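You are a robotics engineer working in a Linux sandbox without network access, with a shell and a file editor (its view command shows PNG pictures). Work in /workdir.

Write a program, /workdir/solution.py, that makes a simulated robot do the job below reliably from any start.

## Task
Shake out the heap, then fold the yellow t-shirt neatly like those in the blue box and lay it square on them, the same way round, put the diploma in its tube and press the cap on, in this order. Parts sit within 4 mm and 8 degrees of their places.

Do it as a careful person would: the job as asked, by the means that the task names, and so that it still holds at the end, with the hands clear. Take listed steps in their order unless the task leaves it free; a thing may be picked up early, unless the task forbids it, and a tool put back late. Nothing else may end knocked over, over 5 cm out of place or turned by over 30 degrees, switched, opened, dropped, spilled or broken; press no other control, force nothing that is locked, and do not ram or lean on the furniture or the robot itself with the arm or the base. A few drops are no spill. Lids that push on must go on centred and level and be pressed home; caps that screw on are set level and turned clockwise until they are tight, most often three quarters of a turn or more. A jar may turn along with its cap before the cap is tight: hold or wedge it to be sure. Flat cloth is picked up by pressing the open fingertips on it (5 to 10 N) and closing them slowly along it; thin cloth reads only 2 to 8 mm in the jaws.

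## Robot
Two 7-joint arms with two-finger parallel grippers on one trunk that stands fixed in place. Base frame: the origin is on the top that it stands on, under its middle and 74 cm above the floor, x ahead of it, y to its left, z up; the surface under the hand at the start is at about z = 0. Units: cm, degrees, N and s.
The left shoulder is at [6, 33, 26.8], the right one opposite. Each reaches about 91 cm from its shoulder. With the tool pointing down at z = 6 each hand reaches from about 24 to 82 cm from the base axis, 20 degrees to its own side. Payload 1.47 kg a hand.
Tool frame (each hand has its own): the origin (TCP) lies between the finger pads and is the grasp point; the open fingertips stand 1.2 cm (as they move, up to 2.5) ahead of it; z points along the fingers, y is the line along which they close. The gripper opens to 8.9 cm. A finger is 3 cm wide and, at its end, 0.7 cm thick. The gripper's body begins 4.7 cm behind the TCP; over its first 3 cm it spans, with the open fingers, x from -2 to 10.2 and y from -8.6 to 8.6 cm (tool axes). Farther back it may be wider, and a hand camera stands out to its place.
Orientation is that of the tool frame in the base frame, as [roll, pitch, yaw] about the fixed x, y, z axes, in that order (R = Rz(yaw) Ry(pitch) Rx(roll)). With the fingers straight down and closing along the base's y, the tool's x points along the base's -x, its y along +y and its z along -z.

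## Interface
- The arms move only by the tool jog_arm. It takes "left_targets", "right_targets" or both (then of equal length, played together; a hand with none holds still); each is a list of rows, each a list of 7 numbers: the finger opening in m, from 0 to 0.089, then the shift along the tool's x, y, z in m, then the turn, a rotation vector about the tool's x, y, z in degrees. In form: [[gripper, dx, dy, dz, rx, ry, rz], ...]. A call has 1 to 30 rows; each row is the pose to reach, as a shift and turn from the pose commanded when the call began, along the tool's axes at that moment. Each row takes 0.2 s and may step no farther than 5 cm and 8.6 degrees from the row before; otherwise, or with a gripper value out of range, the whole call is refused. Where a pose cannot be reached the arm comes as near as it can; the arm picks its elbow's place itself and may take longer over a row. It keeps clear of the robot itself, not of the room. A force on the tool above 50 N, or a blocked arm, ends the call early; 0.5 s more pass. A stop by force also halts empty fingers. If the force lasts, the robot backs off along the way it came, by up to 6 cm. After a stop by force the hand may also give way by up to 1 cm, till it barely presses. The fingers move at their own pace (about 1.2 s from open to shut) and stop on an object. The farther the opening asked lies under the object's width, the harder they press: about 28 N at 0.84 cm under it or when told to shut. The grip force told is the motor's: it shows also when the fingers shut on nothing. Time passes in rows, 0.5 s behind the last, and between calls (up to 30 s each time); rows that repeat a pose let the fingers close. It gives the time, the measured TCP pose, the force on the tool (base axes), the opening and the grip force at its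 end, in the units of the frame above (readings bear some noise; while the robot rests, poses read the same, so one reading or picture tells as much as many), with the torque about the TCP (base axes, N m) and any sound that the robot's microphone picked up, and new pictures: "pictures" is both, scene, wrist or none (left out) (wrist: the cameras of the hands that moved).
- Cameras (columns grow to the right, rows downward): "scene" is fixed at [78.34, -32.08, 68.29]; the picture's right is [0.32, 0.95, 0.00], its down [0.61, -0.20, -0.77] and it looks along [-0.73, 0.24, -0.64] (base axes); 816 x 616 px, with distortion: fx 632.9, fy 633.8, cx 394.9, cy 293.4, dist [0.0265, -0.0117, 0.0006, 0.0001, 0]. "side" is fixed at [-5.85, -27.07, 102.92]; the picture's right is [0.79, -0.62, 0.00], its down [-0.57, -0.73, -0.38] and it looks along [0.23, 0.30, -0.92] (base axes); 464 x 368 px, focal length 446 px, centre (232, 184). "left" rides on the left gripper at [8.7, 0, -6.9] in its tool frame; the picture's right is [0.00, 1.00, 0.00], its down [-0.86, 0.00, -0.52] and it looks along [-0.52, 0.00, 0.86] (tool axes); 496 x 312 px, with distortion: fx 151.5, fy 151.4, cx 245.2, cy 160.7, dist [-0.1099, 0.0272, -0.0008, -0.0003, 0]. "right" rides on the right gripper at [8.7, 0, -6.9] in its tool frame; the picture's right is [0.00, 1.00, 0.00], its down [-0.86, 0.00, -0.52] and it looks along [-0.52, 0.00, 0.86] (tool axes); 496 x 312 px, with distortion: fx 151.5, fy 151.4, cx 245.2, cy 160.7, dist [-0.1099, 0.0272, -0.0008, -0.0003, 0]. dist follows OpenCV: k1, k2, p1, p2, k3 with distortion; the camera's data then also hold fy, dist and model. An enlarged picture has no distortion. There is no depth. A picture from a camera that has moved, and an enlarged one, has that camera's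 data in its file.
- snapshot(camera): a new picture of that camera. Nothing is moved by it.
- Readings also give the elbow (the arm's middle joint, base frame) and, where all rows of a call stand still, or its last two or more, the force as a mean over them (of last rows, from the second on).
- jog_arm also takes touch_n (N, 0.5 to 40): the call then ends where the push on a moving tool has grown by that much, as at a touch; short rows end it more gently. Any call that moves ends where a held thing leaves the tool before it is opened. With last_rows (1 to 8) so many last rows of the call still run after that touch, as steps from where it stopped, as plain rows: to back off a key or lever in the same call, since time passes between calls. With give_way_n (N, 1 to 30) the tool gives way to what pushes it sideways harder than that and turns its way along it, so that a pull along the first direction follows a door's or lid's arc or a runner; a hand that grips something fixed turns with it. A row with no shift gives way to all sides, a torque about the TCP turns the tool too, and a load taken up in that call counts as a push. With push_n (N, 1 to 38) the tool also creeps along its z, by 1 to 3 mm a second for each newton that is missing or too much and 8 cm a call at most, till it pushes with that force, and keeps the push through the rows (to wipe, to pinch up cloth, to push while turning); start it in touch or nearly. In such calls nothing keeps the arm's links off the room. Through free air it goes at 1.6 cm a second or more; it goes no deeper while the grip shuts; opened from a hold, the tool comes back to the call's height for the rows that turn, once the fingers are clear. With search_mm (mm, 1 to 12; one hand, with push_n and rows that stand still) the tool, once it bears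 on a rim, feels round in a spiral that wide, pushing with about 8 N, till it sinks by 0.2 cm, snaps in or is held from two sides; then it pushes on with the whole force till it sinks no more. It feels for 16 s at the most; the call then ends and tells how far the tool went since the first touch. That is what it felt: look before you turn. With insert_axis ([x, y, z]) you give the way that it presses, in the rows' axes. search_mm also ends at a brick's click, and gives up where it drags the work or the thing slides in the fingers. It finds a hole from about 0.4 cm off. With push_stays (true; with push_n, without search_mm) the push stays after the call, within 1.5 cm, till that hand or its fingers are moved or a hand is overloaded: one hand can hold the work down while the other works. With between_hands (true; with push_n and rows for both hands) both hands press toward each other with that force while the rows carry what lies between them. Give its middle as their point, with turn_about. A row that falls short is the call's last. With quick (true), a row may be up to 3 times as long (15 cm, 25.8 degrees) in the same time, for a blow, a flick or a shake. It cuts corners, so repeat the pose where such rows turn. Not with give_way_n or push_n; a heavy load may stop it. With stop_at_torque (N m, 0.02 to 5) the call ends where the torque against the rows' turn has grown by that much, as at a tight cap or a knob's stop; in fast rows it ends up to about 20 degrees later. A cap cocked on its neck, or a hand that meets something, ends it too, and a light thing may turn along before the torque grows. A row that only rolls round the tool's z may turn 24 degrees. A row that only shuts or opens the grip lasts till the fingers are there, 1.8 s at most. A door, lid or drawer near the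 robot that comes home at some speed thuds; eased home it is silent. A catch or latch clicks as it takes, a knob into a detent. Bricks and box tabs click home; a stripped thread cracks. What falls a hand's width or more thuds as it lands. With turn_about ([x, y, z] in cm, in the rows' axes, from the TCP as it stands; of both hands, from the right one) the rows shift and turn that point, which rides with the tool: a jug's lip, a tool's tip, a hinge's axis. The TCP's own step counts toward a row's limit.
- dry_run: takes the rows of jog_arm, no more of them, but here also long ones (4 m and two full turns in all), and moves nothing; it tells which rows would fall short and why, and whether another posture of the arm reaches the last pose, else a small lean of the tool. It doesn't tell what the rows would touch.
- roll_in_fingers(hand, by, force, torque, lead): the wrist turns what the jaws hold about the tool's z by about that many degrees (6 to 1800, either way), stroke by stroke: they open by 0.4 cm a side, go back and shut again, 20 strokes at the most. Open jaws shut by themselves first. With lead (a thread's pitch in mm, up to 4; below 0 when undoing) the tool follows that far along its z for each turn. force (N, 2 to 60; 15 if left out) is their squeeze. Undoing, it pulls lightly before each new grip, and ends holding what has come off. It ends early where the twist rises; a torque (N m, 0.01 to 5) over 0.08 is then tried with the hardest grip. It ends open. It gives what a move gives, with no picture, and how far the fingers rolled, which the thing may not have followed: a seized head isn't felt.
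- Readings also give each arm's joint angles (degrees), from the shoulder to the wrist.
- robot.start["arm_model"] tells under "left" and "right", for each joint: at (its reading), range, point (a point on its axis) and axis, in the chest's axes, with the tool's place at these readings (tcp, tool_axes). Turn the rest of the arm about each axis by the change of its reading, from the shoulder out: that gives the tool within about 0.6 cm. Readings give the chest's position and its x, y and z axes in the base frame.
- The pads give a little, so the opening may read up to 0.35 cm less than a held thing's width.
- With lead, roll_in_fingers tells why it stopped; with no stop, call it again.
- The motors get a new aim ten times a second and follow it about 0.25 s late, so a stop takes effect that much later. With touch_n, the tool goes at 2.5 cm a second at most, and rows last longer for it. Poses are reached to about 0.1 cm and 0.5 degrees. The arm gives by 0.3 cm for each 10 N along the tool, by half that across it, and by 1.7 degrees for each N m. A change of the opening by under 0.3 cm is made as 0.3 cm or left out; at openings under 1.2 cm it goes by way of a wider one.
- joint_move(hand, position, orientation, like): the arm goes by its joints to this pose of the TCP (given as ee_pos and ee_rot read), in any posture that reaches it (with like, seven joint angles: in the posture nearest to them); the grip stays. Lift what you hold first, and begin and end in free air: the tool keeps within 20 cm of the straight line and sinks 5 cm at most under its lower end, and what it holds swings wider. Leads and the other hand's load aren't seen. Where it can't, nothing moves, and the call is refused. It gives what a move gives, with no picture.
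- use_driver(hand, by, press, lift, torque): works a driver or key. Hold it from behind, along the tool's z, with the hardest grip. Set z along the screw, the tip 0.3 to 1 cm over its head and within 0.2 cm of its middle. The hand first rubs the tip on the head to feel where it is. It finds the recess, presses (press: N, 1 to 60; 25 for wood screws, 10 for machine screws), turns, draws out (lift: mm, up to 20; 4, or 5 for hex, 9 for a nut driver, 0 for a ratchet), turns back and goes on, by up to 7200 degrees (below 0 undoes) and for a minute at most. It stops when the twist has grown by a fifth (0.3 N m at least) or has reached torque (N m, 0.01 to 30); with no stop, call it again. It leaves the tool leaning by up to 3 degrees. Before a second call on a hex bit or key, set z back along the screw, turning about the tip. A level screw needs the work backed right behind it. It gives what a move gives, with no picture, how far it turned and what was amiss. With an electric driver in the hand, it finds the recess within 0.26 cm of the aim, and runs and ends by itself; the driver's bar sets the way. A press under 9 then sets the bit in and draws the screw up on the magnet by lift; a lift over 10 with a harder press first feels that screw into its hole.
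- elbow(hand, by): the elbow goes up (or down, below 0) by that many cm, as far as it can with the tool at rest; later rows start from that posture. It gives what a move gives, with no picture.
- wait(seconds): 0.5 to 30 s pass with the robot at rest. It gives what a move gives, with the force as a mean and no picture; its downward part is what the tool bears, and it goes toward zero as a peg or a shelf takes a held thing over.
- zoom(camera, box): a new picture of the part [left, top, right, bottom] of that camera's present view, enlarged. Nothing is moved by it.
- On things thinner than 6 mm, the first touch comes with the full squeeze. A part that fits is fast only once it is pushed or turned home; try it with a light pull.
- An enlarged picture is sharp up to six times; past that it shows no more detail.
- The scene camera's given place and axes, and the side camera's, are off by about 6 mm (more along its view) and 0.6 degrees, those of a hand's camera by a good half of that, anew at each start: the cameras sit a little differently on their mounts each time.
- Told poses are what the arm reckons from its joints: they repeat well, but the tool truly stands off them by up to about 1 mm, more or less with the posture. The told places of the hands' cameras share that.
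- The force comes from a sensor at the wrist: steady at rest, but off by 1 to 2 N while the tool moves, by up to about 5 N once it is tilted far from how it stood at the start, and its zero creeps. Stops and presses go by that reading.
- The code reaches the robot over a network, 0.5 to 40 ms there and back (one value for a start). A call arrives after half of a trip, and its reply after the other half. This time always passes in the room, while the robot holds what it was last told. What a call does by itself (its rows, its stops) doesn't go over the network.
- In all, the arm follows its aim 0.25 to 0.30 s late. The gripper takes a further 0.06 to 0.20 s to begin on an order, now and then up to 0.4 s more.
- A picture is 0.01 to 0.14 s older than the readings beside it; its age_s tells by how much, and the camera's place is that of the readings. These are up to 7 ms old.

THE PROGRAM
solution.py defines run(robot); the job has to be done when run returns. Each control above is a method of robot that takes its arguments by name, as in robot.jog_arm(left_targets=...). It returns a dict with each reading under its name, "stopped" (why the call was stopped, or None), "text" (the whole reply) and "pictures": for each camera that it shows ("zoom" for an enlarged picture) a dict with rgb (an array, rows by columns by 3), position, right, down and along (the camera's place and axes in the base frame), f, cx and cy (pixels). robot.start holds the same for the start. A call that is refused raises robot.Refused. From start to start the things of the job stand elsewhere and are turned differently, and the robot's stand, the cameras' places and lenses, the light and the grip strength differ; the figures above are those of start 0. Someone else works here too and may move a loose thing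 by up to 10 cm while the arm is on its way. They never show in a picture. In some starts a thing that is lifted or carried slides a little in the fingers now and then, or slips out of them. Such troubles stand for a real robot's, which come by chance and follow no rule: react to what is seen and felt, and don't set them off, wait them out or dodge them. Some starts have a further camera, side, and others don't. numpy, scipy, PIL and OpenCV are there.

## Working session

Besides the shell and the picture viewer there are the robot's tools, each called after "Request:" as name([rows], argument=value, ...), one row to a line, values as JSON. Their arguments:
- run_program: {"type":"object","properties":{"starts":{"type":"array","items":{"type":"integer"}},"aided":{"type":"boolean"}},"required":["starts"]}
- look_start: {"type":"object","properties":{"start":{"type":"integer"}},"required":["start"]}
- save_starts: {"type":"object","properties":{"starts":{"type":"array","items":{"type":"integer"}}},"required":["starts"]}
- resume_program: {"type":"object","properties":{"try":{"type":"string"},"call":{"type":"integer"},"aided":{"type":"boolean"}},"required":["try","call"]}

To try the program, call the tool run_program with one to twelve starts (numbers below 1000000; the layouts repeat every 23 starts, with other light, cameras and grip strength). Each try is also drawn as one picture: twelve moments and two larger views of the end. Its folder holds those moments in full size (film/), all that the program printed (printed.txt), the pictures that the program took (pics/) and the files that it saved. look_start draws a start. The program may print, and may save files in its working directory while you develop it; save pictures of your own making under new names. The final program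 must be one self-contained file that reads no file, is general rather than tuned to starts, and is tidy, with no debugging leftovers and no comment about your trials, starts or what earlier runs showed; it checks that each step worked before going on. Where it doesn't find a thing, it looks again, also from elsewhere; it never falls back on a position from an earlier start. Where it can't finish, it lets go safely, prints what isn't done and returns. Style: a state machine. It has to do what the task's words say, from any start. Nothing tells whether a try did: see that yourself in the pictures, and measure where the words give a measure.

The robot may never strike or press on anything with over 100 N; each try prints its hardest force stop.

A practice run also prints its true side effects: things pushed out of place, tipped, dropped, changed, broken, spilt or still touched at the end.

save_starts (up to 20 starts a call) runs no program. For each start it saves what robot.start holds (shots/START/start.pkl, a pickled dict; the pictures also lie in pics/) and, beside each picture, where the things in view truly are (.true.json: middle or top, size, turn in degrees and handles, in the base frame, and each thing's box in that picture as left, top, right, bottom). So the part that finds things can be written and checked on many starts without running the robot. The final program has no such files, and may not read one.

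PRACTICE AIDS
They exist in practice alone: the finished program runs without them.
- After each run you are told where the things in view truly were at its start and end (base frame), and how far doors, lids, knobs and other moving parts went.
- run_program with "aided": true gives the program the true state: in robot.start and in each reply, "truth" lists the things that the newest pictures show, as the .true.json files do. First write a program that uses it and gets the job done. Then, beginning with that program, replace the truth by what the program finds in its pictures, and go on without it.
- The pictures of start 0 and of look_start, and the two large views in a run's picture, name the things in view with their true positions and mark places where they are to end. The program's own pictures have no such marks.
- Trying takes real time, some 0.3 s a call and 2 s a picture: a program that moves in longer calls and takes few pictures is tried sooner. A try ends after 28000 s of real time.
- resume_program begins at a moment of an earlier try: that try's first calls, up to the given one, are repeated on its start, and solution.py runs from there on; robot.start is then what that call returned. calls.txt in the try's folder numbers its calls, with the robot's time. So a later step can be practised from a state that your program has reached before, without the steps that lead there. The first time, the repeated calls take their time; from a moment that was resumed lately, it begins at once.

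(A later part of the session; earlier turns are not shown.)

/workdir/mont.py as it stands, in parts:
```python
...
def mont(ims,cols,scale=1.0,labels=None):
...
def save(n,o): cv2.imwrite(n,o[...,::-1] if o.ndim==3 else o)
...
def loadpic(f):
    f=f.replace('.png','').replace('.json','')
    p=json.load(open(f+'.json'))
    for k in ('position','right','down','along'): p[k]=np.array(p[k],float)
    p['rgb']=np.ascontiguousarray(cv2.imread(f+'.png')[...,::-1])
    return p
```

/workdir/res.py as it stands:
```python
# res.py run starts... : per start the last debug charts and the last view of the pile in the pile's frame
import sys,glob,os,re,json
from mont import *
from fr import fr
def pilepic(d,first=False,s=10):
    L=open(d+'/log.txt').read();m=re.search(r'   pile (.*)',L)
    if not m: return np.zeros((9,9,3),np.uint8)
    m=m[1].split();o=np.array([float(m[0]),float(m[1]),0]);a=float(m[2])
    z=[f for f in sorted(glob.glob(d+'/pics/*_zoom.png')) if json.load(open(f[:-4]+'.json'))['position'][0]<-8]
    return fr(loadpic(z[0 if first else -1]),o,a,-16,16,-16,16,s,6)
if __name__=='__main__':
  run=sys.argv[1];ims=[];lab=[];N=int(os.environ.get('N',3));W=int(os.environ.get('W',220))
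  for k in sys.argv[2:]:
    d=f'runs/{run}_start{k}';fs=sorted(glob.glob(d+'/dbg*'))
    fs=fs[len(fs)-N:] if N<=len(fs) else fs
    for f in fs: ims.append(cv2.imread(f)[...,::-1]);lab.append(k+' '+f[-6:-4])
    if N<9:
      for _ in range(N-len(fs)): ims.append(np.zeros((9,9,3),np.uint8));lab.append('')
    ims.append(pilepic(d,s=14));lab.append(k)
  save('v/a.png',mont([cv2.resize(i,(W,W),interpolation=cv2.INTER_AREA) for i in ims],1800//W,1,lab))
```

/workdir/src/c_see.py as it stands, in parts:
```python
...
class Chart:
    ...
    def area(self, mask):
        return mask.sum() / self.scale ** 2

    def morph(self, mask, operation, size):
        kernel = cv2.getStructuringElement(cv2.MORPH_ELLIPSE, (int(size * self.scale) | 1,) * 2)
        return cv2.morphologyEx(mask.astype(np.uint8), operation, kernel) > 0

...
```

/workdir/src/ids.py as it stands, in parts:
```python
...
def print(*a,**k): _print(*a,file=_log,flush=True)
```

View /workdir/v/a.png

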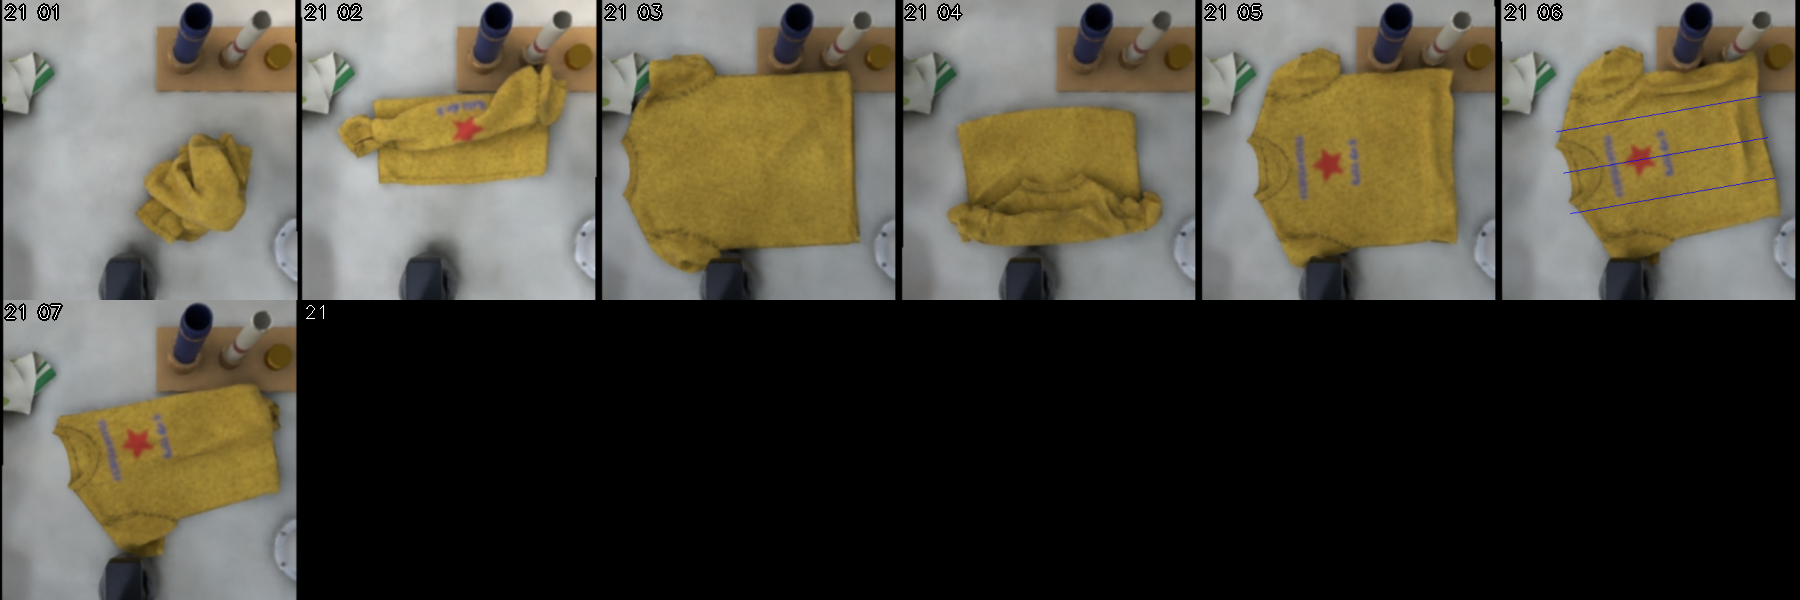

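```bash
cd /workdir; N=10 W=300 python res.py 024 33 37; cat t_face.py; cat t_front.py
```

```text
import glob,json,re
from mont import *
G={};exec(''.join(open(f'src/{n}.py').read() for n in('a_motion','c_see','c_shirt')),G);globals().update({k:v for k,v in G.items() if k[0]!='_'})
O={};exec(''.join(open(f'src/{n}').read() for n in('a_motion.py','c_see.py','old_shirt8.txt')),O)
for d in sorted(glob.glob('runs/019*')+glob.glob('runs/02*')):
    Z=[f for f in sorted(glob.glob(d+'/pics/*_zoom.png')) if json.load(open(f[:-4]+'.json'))['position'][2]>49]
    white=table_colour(loadpic(Z[0]));out=[]
    for f in Z[2:]:
        p=loadpic(f);c=Chart(p,white,at(p['position'],.6),35);m=c.cloth()
        if not m: continue
        g=Garment(c,m[0])
        if g.lies_open or g.star is None or g.spine(93)[0]: continue
        mis,t=min(g.hem(0),g.hem(180))
        if mis>1.7: continue
        a,u=Frame(g.star,t).local(c.grid)
        out.append('%s:%d:%.1f'%(f[-12:-9],t,caption_width(c,g.mask&(np.abs(u-5.5)<2.5),a)))
    print(d[5:],*out)
import glob,json,re
from mont import *
G={};exec(''.join(open(f'src/{n}.py').read() for n in('a_motion','c_see','c_shirt')),G)
O={};exec(''.join(open(f'src/{n}').read() for n in('a_motion.py','c_see.py','old_shirt8.txt')),O)
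for d in sorted(glob.glob('runs/019*')+glob.glob('runs/02[12]*')):
    L=open(d+'/log.txt').read().split('\n');i=[i for i,l in enumerate(L) if l.startswith('   front')]
    if not i: continue
    t=[np.array(eval(x)) for x in re.findall(r'[lr]:(\[[^\]]*\])',L[i[0]-1])][:2]
    if len(t)<2: continue
    p=loadpic(sorted(glob.glob(d+'/pics/*scene.png'))[1]);c=G['hanging_chart'](p,*t)
    print(d[-2:],int(G['shows_front'](c)),int(O['shows_front'](c)),round(c.area(c.yellow)),end=' | ')
```

View /workdir/v/a.png

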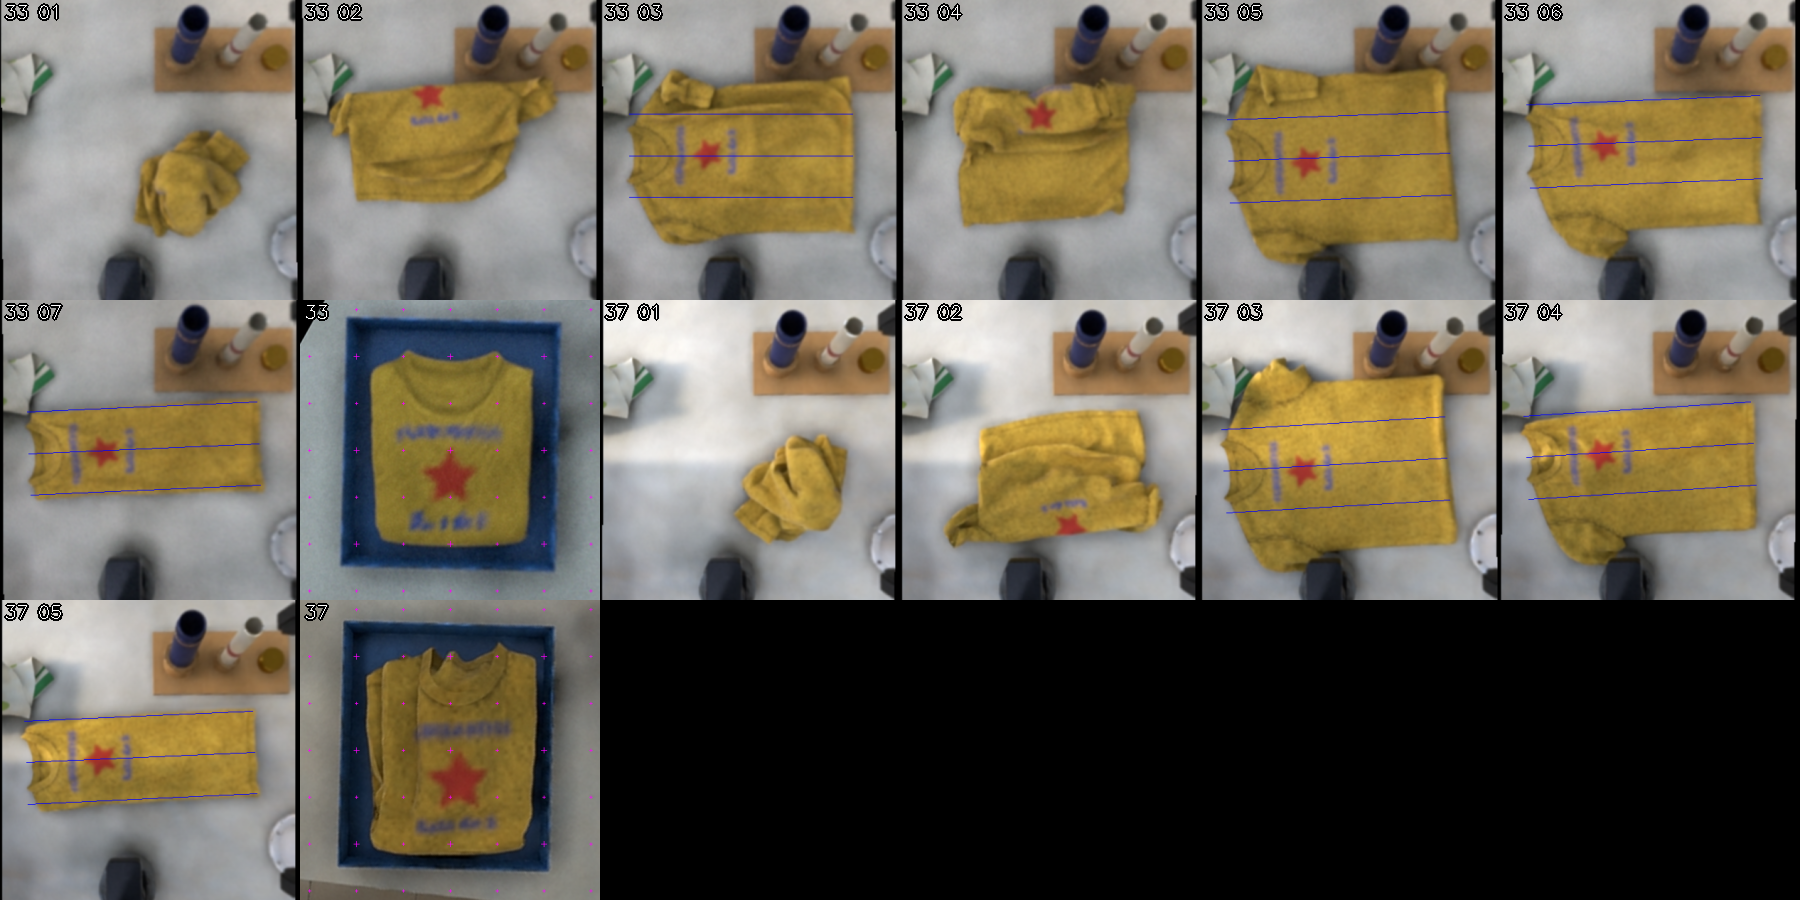

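```bash
cd /workdir; cat > t_h.py <<'E'
import glob,json,re,sys
from mont import *
G={};exec(''.join(open(f'src/{n}.py').read() for n in('a_motion','c_see','c_shirt')),G)
ims=[];lab=[]
for d in sorted(glob.glob('runs/024*')):
    L=open(d+'/log.txt').read().split('\n');i=[i for i,l in enumerate(L) if l.startswith('   front')]
    t=[np.array(eval(x)) for x in re.findall(r'[lr]:(\[[^\]]*\])',L[i[0]-1])][:2]
    p=loadpic(sorted(glob.glob(d+'/pics/*scene.png'))[1]);c=G['hanging_chart'](p,*t)
    x, y = c.grid[..., 0], c.grid[..., 1]
    cloth = c.morph(c.yellow, cv2.MORPH_CLOSE, 3.5) & (np.abs(x) < 13.4)
    star = c.red & c.morph(cloth, cv2.MORPH_ERODE, 1.0) & (y < -6)
    o=np.clip(c.rgb*170,0,255).astype(np.uint8).transpose(1,0,2)[::-1]
    ims.append(cv2.resize(o,(300,300)));lab.append(d[-2:]+' %d %.0f %.1f %s'%(G['shows_front'](c),c.area(star),G['caption_width'](c,cloth & (np.abs(y + 5) < 5.4),x),L[i[0]][9:]))
save('v/a.png',mont(ims,6,1,lab))
E
python t_h.py
```

```text
(no output)
```

View /workdir/v/a.png

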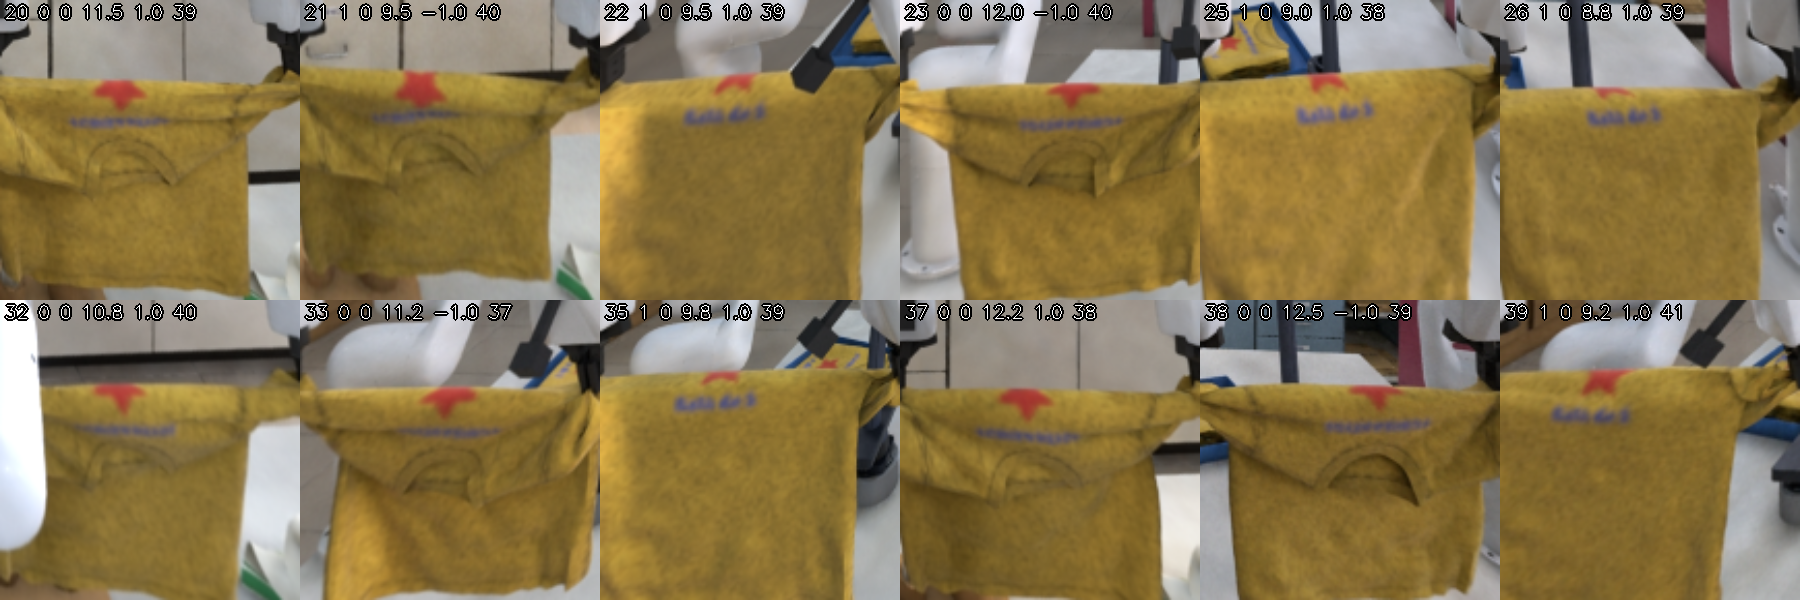

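```bash
cd /workdir; cat > t_h.py <<'E'
import glob,json,re,sys
from mont import *
G={};exec(''.join(open(f'src/{n}.py').read() for n in('a_motion','c_see','c_shirt')),G)
R=[]
for d in sorted(glob.glob('runs/01[5-9]*')+glob.glob('runs/02*')):
  try:
    L=open(d+'/log.txt').read().split('\n');i=[i for i,l in enumerate(L) if l.startswith('   front')]
    t=[np.array(eval(x)) for x in re.findall(r'[lr]:(\[[^\]]*\])',L[i[0]-1])][:2]
    p=loadpic(sorted(glob.glob(d+'/pics/*scene.png'))[1]);c=G['hanging_chart'](p,*t)
  except Exception as e: continue
  x, y = c.grid[..., 0], c.grid[..., 1]
  cloth = c.morph(c.yellow, cv2.MORPH_CLOSE, 3.5) & (np.abs(x) < 13.4)
  star = c.red & c.morph(cloth, cv2.MORPH_ERODE, 1.0) & (y < -6)
  w=G['caption_width'](c,cloth & (np.abs(y + 5) < 5.4),x)
  sh=np.log(c.rgb[...,0]+.02)
  blue=c.rgb[..., 2] / (c.rgb[..., 0] + 0.01)
  plain=c.morph(c.yellow&(blue<np.median(blue[cloth])+.12),cv2.MORPH_ERODE,1.5)&(np.abs(x)<8)&(np.abs(y+10)<4.5)
  bh=cv2.morphologyEx(sh,cv2.MORPH_BLACKHAT,np.ones((7,7),np.uint8))
  f=np.percentile(bh[plain],97) if plain.sum()>50 else -1
  f2=np.percentile(bh[plain],97)/np.percentile(bh[c.morph(c.yellow,cv2.MORPH_ERODE,2)&(y<-15)],80) if plain.sum()>50 else -1
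  o=np.clip(c.rgb*170,0,255).astype(np.uint8).transpose(1,0,2)[::-1]
  R.append((f,d[5:8]+':'+d.split('start')[1],w,f2,c.area(star),o[25:125,22:122]))
R.sort(key=lambda r:r[0])
for r in R: print('%s f%.3f w%.1f r%.1f s%.0f'%(r[1],r[0],*r[2:5]),end=' | ')
save('v/a.png',mont([cv2.resize(r[5],(150,150)) for r in R],12,1,['%s %.0f'%(r[1][1:],1000*r[0]) for r in R]))
E
python t_h.py
```

```text
Traceback (most recent call last):
  File "/workdir/t_h.py", line 20, in <module>
    f2=np.percentile(bh[plain],97)/np.percentile(bh[c.morph(c.yellow,cv2.MORPH_ERODE,2)&(y<-15)],80) if plain.sum()>50 else -1
                                   ~~~~~~~~~~~~~^^^^^^^^^^^^^^^^^^^^^^^^^^^^^^^^^^^^^^^^^^^^^^^^^^^^
IndexError: index -1 is out of bounds for axis 0 with size 0
```

View /workdir/v/a.png

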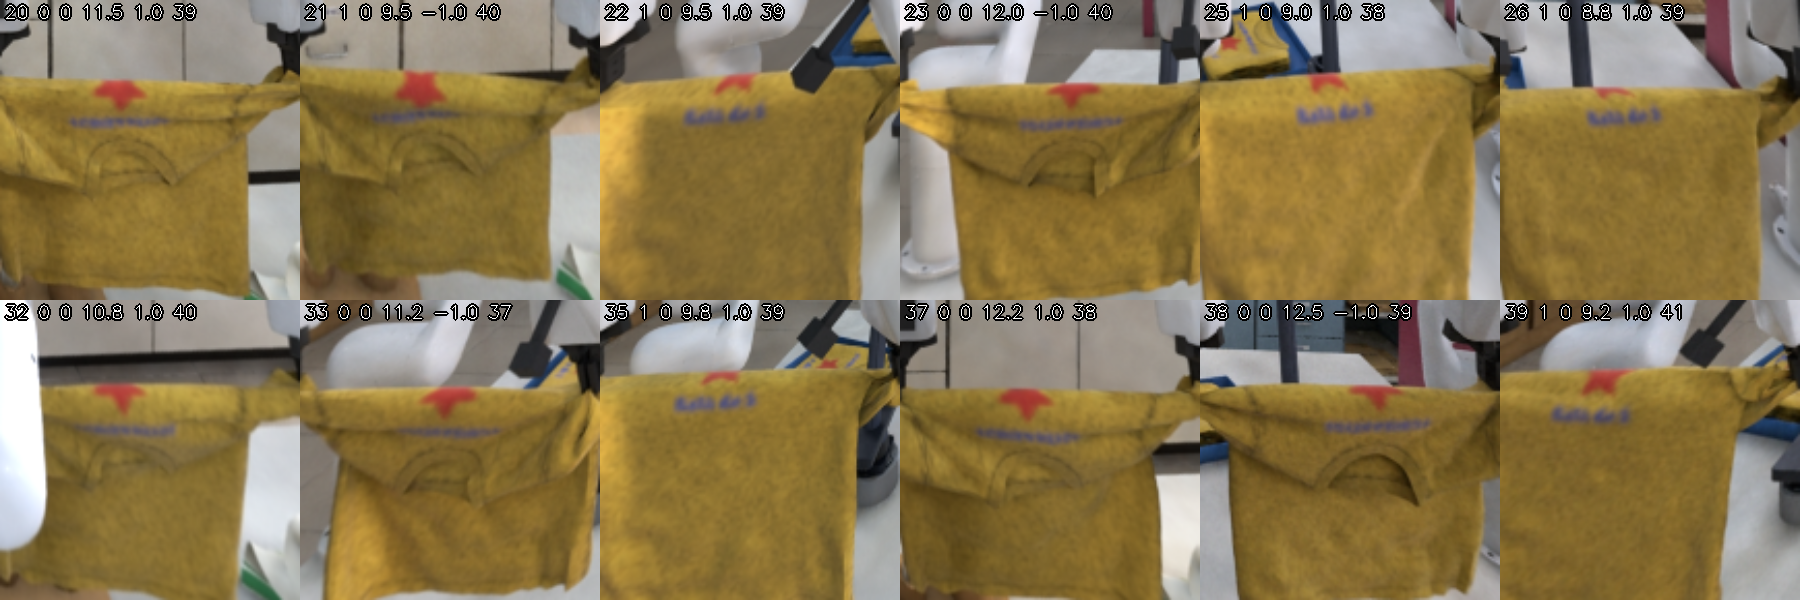

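```bash
cd /workdir; sed -i 's/^  f2=.*/  f2=c.area(plain\&(bh>0.09))/' t_h.py; python t_h.py
```

```text
016:14 f-1.000 w0.0 r0.0 s0 | 022:46 f-1.000 w0.0 r0.0 s0 | 022:67 f-1.000 w0.0 r0.0 s0 | 021:44 f0.053 w3.8 r0.0 s0 | 020:2 f0.054 w8.8 r0.0 s0 | 021:40 f0.056 w9.5 r0.0 s0 | 019:31 f0.058 w8.5 r0.0 s0 | 016:10 f0.058 w8.2 r0.1 s0 | 019:27 f0.060 w9.2 r0.0 s0 | 016:11 f0.061 w9.0 r0.1 s0 | 020:10 f0.062 w9.0 r0.0 s0 | 022:58 f0.066 w9.0 r0.6 s0 | 024:22 f0.067 w9.5 r0.5 s0 | 022:60 f0.069 w9.0 r0.8 s0 | 019:25 f0.069 w9.2 r0.9 s0 | 019:22 f0.069 w9.8 r0.6 s0 | 024:25 f0.071 w9.0 r1.1 s0 | 021:36 f0.073 w10.0 r1.1 s0 | 016:1 f0.073 w9.0 r1.1 s0 | 016:18 f0.074 w8.8 r1.4 s0 | 019:26 f0.074 w8.8 r1.2 s0 | 020:8 f0.074 w9.5 r1.6 s0 | 024:26 f0.074 w8.8 r1.4 s0 | 022:49 f0.075 w10.0 r1.5 s0 | 021:42 f0.075 w9.0 r2.3 s0 | 020:1 f0.075 w9.0 r1.1 s0 | 024:39 f0.076 w9.2 r1.6 s0 | 021:35 f0.078 w9.8 r2.2 s0 | 020:9 f0.079 w9.0 r2.1 s0 | 020:12 f0.079 w9.0 r1.7 s0 | 020:6 f0.081 w8.5 r2.5 s0 | 024:35 f0.082 w9.8 r2.6 s0 | 021:39 f0.082 w9.8 r2.6 s0 | 019:29 f0.082 w8.8 r2.2 s0 | 016:17 f0.084 w9.2 r2.8 s0 | 022:51 f0.084 w9.2 r2.6 s0 | 021:45 f0.085 w9.0 r2.3 s0 | 019:24 f0.089 w8.8 r3.7 s0 | 022:47 f0.089 w9.8 r4.1 s0 | 022:52 f0.094 w0.0 r0.2 s0 | 019:32 f0.111 w11.0 r6.2 s0 | 024:32 f0.125 w10.8 r7.5 s0 | 020:3 f0.131 w10.8 r9.6 s0 | 016:3 f0.136 w11.2 r9.5 s0 | 016:21 f0.137 w11.5 r13.1 s0 | 021:34 f0.160 w11.8 r16.8 s0 | 024:37 f0.164 w12.2 r16.3 s0 | 024:33 f0.174 w11.2 r18.0 s0 | 024:20 f0.174 w11.5 r19.4 s0 | 022:48 f0.187 w11.5 r18.3 s0 | 019:33 f0.189 w12.2 r17.4 s0 | 024:21 f0.193 w9.5 r20.9 s0 | 021:43 f0.193 w11.2 r16.6 s0 | 022:68 f0.194 w11.8 r20.4 s0 | 021:37 f0.202 w10.5 r22.1 s0 | 016:20 f0.203 w11.0 r21.6 s0 | 016:4 f0.228 w11.8 r27.0 s0 | 020:0 f0.236 w12.2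 r27.6 s0 | 021:38 f0.242 w12.2 r27.1 s0 | 020:4 f0.246 w12.0 r28.2 s0 | 020:7 f0.246 w12.0 r24.2 s0 | 024:23 f0.247 w12.0 r25.1 s0 | 019:23 f0.252 w12.0 r30.4 s0 | 022:53 f0.256 w12.2 r30.2 s0 | 022:50 f0.263 w12.0 r32.7 s0 | 019:28 f0.273 w12.0 r24.9 s0 | 016:7 f0.275 w12.2 r27.2 s0 | 021:41 f0.275 w13.5 r26.7 s0 | 020:5 f0.327 w12.0 r32.4 s0 | 019:30 f0.357 w12.5 r37.8 s0 | 016:15 f0.371 w13.2 r28.4 s0 | 024:38 f0.402 w12.5 r31.6 s0 | 
```

View /workdir/v/a.png

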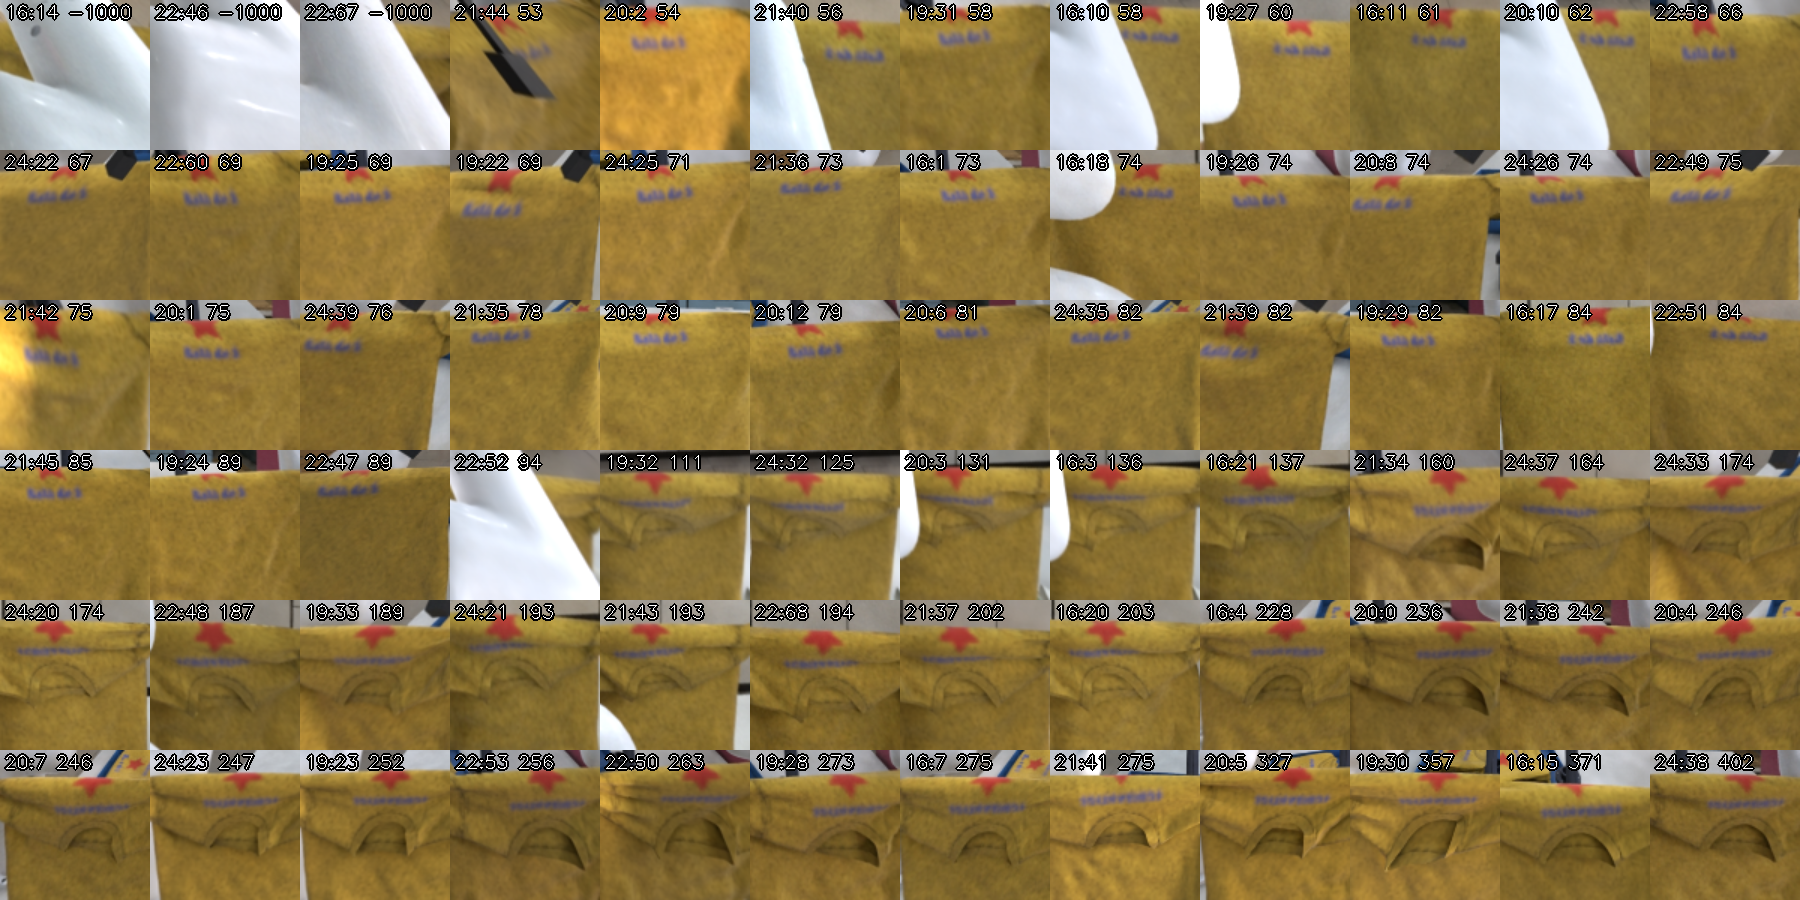

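```bash
cd /workdir; for s in 25 26 35 38 39; do echo == $s; sed 's/ Q .*//' runs/024_start$s/log.txt | awk '/FORCED drop/&&!f{f=1} f' | grep -vE "look |locate r|located tube|put_back|open_up|limber" | awk '/STATE put_cap_on/{exit} 1' | cut -c1-150; done
```

```text
== 25
EXC insert_diploma: FORCED drop
STATE check_tube
STATE insert_diploma
   fallen [41.6, -26.2, 1.5, 97.0]
   truth rolled diploma [41.7, -26.6, 4.1] 6.0 98
[291.2|2977] take r:[42.2,-31.1,5.3] [97,6,-45] F[0.1,0.2,0.7] w4.44 <0 1.8>  
[293.3|2982] take r:[42.2,-31.2,1.4] [97,6,-45] F[0.0,0.3,0.4] w4.44   
[294.9|2986] take r:[42.2,-31.2,1.4] [97,6,-45] F[0.0,0.2,0.4] w2.55   
[296.1|2991] take r:[42.2,-31.2,1.3] [97,6,-45] F[0.0,0.0,0.5] w2.55   
[301.6|3006] take r:[40.8,-10.0,32.3] [97,-6,44] F[-0.7,-1.2,0.3] w2.55   
[302.4|3008] insert_diploma r:[40.8,-10.2,30.2] [97,-6,45] F[-0.3,-0.8,-0.1] w2.55   
[304.5|3014] insert_diploma r:[40.8,-10.1,26.2] [97,-6,45] F[-0.3,-0.9,0.2] w2.55   
[308.9|3026] insert_diploma r:[40.9,-9.9,16.7] [97,-6,45] F[-0.1,0.9,2.0] w2.55   
[310.0|3031] insert_diploma r:[40.9,-10.0,16.7] [97,-6,45] F[0.0,-0.6,0.3] w4.47   
[310.9|3034] insert_diploma r:[40.9,-10.0,21.7] [97,-6,44] F[-0.2,-1.1,0.2] w4.47   
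STATE check_tube
STATE insert_diploma
== 26
EXC insert_diploma: FORCED drop
STATE check_tube
STATE insert_diploma
   fallen [23.7, -14.5, 1.5, 112.0]
   truth rolled diploma [23.9, -14.6, 1.3] -158.0 90
[290.7|3402] take r:[25.5,-19.1,5.3] [112,17,-42] F[0.1,0.5,0.3] w4.52 <0 1.9>  
[291.8|3405] take r:[25.5,-19.1,5.3] [112,17,-42] F[0.5,0.2,0.4] w4.52   
[294.0|3408] take r:[25.5,-19.1,1.3] [112,17,-42] F[0.6,0.4,0.3] w4.52   
[295.5|3411] take r:[25.6,-19.1,1.3] [112,17,-42] F[0.2,0.1,0.0] w2.59   
[301.0|3424] take r:[41.0,-9.9,32.4] [112,-17,42] F[0.2,-1.0,0.3] w2.59   
[301.8|3426] insert_diploma r:[40.9,-9.9,30.1] [112,-17,42] F[0.4,-1.3,0.3] w2.59   
[303.9|3430] insert_diploma r:[40.9,-10.0,26.2] [112,-17,42] F[0.2,-1.0,0.6] w2.59   
[308.5|3440] insert_diploma r:[41.0,-9.8,17.4] [112,-17,41] F[-0.5,-1.0,2.5] w2.59  stopped in row 10 (right hand): touch 
[309.7|3444] insert_diploma r:[40.9,-9.9,17.3] [112,-17,41] F[0.0,-1.2,0.4] w4.55   
[310.6|3445] insert_diploma r:[40.9,-9.9,22.3] [112,-17,41] F[0.0,-1.7,0.5] w4.55   
STATE check_tube
== 35
EXC insert_diploma: FORCED drop
STATE check_tube
STATE insert_diploma
   fallen [41.0, -24.7, 1.5, 84.0]
   truth rolled diploma [41.1, -24.7, 4.4] -3.0 97
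[259.1|2936] take r:[40.7,-29.8,5.5] [84,-2,-20] F[0.0,-0.6,0.0] w4.51 <8 1.6>  
[261.3|2940] take r:[40.5,-29.7,1.3] [84,-2,-20] F[0.0,-0.3,0.1] w4.51   
[263.1|2945] take r:[40.5,-29.7,1.3] [84,-2,-20] F[0.1,-0.5,0.3] w2.57   
[269.6|2962] take r:[40.9,-12.9,32.5] [161,-59,3] F[0.0,-0.4,0.0] w2.52   
[270.8|2968] take r:[41.0,-10.0,32.6] [174,-70,8] F[0.1,0.1,-0.2] w2.52   
[271.5|2970] insert_diploma r:[40.9,-10.0,30.3] [174,-70,8] F[-0.1,-0.1,0.1] w2.52   
[273.7|2977] insert_diploma r:[40.9,-10.0,26.2] [174,-70,8] F[0.1,-0.2,0.2] w2.52   
[278.1|2990] insert_diploma r:[40.9,-9.9,17.8] [174,-70,8] F[-0.4,-0.6,1.2] w2.52  stopped in row 10 (right hand): touch 
[279.5|2993] insert_diploma r:[41.0,-9.9,17.8] [174,-70,8] F[0.2,-0.6,0.1] w4.49   
[280.4|2995] insert_diploma r:[41.0,-10.0,22.7] [174,-70,8] F[0.1,-0.5,0.0] w4.49   
STATE check_tube
STATE insert_diploma
== 38
EXC insert_diploma: FORCED drop
STATE check_tube
STATE insert_diploma
   fallen [40.9, -25.9, 1.5, 89.0]
   truth rolled diploma [41.1, -25.9, 4.2] -3.0 97
[300.4|3600] take r:[41.0,-31.0,4.9] [89,-1,-20] F[0.0,-0.5,0.4] w4.44 <8 2.2>  
[302.6|3604] take r:[40.8,-30.8,0.7] [89,0,-20] F[-0.1,-0.5,0.3] w4.44   
[304.7|3611] take r:[40.8,-30.8,0.7] [89,0,-20] F[-0.2,-0.3,0.8] w2.53   
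[311.3|3628] take r:[40.9,-13.0,32.4] [166,-59,-2] F[-0.2,-0.1,1.0] w2.53   
[312.4|3631] take r:[41.0,-10.1,32.7] [179,-70,1] F[-0.3,0.0,1.1] w2.53   
[313.2|3634] insert_diploma r:[40.9,-10.0,30.1] [179,-70,1] F[-0.5,-0.3,1.0] w2.53   
[315.3|3639] insert_diploma r:[41.0,-10.0,26.2] [179,-70,1] F[-0.2,-0.2,0.9] w2.53   
[319.8|3651] insert_diploma r:[41.0,-10.0,17.7] [179,-70,1] F[-0.7,-0.4,2.9] w2.53  stopped in row 10 (right hand): touch 
[321.1|3656] insert_diploma r:[41.0,-10.1,17.7] [179,-70,1] F[-0.2,-0.1,1.1] w4.49   
[322.1|3658] insert_diploma r:[41.0,-10.0,22.7] [179,-70,1] F[-0.3,-0.3,0.9] w4.49   
STATE check_tube
STATE insert_diploma
== 39
EXC insert_diploma: FORCED drop
STATE check_tube
STATE insert_diploma
   fallen None
   truth rolled diploma [41.0, -14.2, 10.7] 1.0 12
   located diploma None None
   located diploma None [42.61, -13.23, 15.4]
   located diploma [39.48, -13.81, 15.4] [42.48, -11.89, 15.4]
EXC insert_diploma: the diploma cannot be made out
STATE check_tube
STATE insert_diploma
```

```bash
cd /workdir; sed 's/ Q .*//' runs/024_start35/log.txt | awk '/STATE put_cap_on/{f=1} f' | cut -c1-220 | head -20; for s in 26 32 37 38 39; do echo == $s; awk '/STATE put_cap_on/{f=1} f' runs/024_start$s/log.txt | grep -E "EXC|fallen|truth|located"  | cut -c1-120 | uniq; done
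```

```text
STATE put_cap_on
[291.9|3017] locate r:[40.8,-26.9,10.1] [-15,0,0] F[0.1,-0.4,0.1] w8.88 <0 1.7>  
[296.6|3030] locate r:[40.8,-26.9,10.0] [148,0,0] F[-0.2,-0.5,0.2] w8.88   
[297.5|3032] locate r:[40.9,-27.0,10.1] [165,0,0] F[0.0,-0.3,-0.1] w8.88   
   located cap [40.57, -26.54, 2.5] [40.74, -26.59, 2.5]
[299.8|3041] _drop r:[40.6,-26.4,2.2] [120,1,0] F[-0.8,-0.4,2.8] w6.19 <0 3.2> stopped in row 7 (right hand): the force on the tool passed its limit at 50 N (the readings are from after the stop) 
EXC put_cap_on: stopped in row 7 (right hand): the force on the tool passed its limit at 50 N (the readings are from after the stop); the commanded pose is now the measured one
[303.2|3055] open_up l:[44.0,22.0,28.0] [-30,0,0] F[-0.1,0.3,-0.1] w7.99 r:[40.5,-26.4,2.1] [120,1,0] F[-0.1,-0.3,0.0] w8.69   
[305.2|3058] open_up r:[40.5,-26.3,7.1] [120,1,0] F[-0.1,-0.5,-0.1] w8.69   
[309.3|3065] look r:[23.9,-10.1,40.2] [90,0,-15] F[-0.1,-0.7,-0.1] w8.69 <0 3.3>  
[311.1|3073] limber_up l:[44.0,22.0,28.0] [-30,0,0] F[-0.1,0.2,0.0] w7.99   
[312.8|3076] limber_up r:[30.0,-20.0,31.9] [30,0,0] F[-0.1,-0.2,0.1] w8.69   
STATE check_cap
[315.1|3079] cap_height r:[40.9,-9.9,20.5] [30,0,0] F[0.0,-0.6,-0.2] w1.49 <0 3.3>  
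[318.9|3085] cap_height r:[41.0,-9.9,16.4] [30,0,0] F[0.1,-0.7,0.0] w1.49  stopped in row 16 (right hand): touch 
[320.1|3089] check_cap r:[40.8,-10.0,28.3] [30,0,0] F[-0.1,-0.4,-0.2] w1.49   
STATE turn_cap
[321.4|3091] look r:[36.7,-21.4,30.7] [20,-21,-8] F[0.1,-0.4,0.3] w8.88 <0 3.3>  
[322.4|3097] look r:[37.8,-24.8,30.7] [20,-21,-7] F[-0.2,-0.2,-0.1] w8.88 <0 3.3>  
   fallen [42.1, -23.2, 2.5, 90.0]
== 26
   located cap [41.07, -26.82, 2.5] [40.78, -26.9, 2.5]
EXC put_cap_on: FORCED drop
   fallen [40.8, -22.6, 2.5, 135.0]
   truth gold tube cap [40.9, -22.8, 1.6] 4.0 0
   located cap [40.77, -22.56, 2.5] [40.89, -22.89, 2.5]
   truth gold tube cap [40.9, -22.8, 1.6] 4.0 0
EXC RuntimeError('end') [('put_cap_on', 1691)]
== 32
   fallen [41.4, -26.8, 2.5, 90.0]
   truth gold tube cap [41.0, -26.9, 1.6] 0.0 0
   located cap [41.32, -26.76, 2.5] [40.62, -26.88, 2.5]
   truth gold tube cap [41.0, -26.9, 1.6] 0.0 0
   fallen [27.3, -0.6, 4.4, 90.0]
   truth gold tube cap [27.0, -0.5, 2.2] 0.0 86
   fallen [26.6, 0.1, 2.5, 135.0]
   truth gold tube cap [26.3, 0.0, 1.0] 90.0 180
   located cap None None
   truth gold tube cap [26.3, 0.0, 1.0] 90.0 180
   fallen [28.0, -0.2, 4.4, 135.0]
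   truth gold tube cap [27.6, -0.4, 2.2] -141.0 97
EXC turn_cap: no clear way for the arms
EXC RuntimeError('DEV end') [('_keep', 1708)]
== 37
   fallen [40.9, -26.6, 2.5, 26.6]
   truth gold tube cap [41.0, -26.9, 1.6] 0.0 0
   located cap [40.98, -26.61, 2.5] [40.86, -26.94, 2.5]
   truth gold tube cap [41.0, -26.9, 1.6] 0.0 0
   fallen [27.2, 0.0, 4.4, 116.6]
   truth gold tube cap [27.3, -0.3, 2.2] 27.0 90
   fallen [27.8, 0.7, 2.5, 26.6]
   truth gold tube cap [28.0, 0.4, 1.0] 90.0 0
   located cap [28.25, 0.83, 2.5] [27.54, 0.16, 2.5]
   truth gold tube cap [28.0, 0.4, 1.0] 90.0 0
   fallen [27.1, 0.6, 4.4, 26.6]
   truth gold tube cap [27.3, 0.2, 2.2] 117.0 90
   fallen [26.7, 1.2, 2.5, 90.0]
   truth gold tube cap [26.9, 0.8, 1.0] -176.0 0
   located cap [27.16, 1.25, 2.5] [26.41, 0.62, 2.5]
   truth gold tube cap [26.9, 0.8, 1.0] -176.0 0
EXC RuntimeError('end') [('put_cap_on', 1691)]
== 38
   located cap [40.95, -26.86, 2.5] [41.07, -27.36, 2.5]
EXC put_cap_on: FORCED drop
EXC RuntimeError('DEV end') [('_keep', 1708)]
== 39
   located cap [40.78, -26.77, 2.5] [40.9, -27.1, 2.5]
EXC put_cap_on: FORCED drop
   fallen [41.3, -27.0, 2.5, 90.0]
   truth gold tube cap [41.2, -26.7, 1.6] -2.0 0
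   located cap [41.3, -26.75, 2.5] [40.92, -26.71, 2.5]
   truth gold tube cap [41.2, -26.7, 1.6] -2.0 0
EXC RuntimeError('end') [('put_cap_on', 1691)]
```

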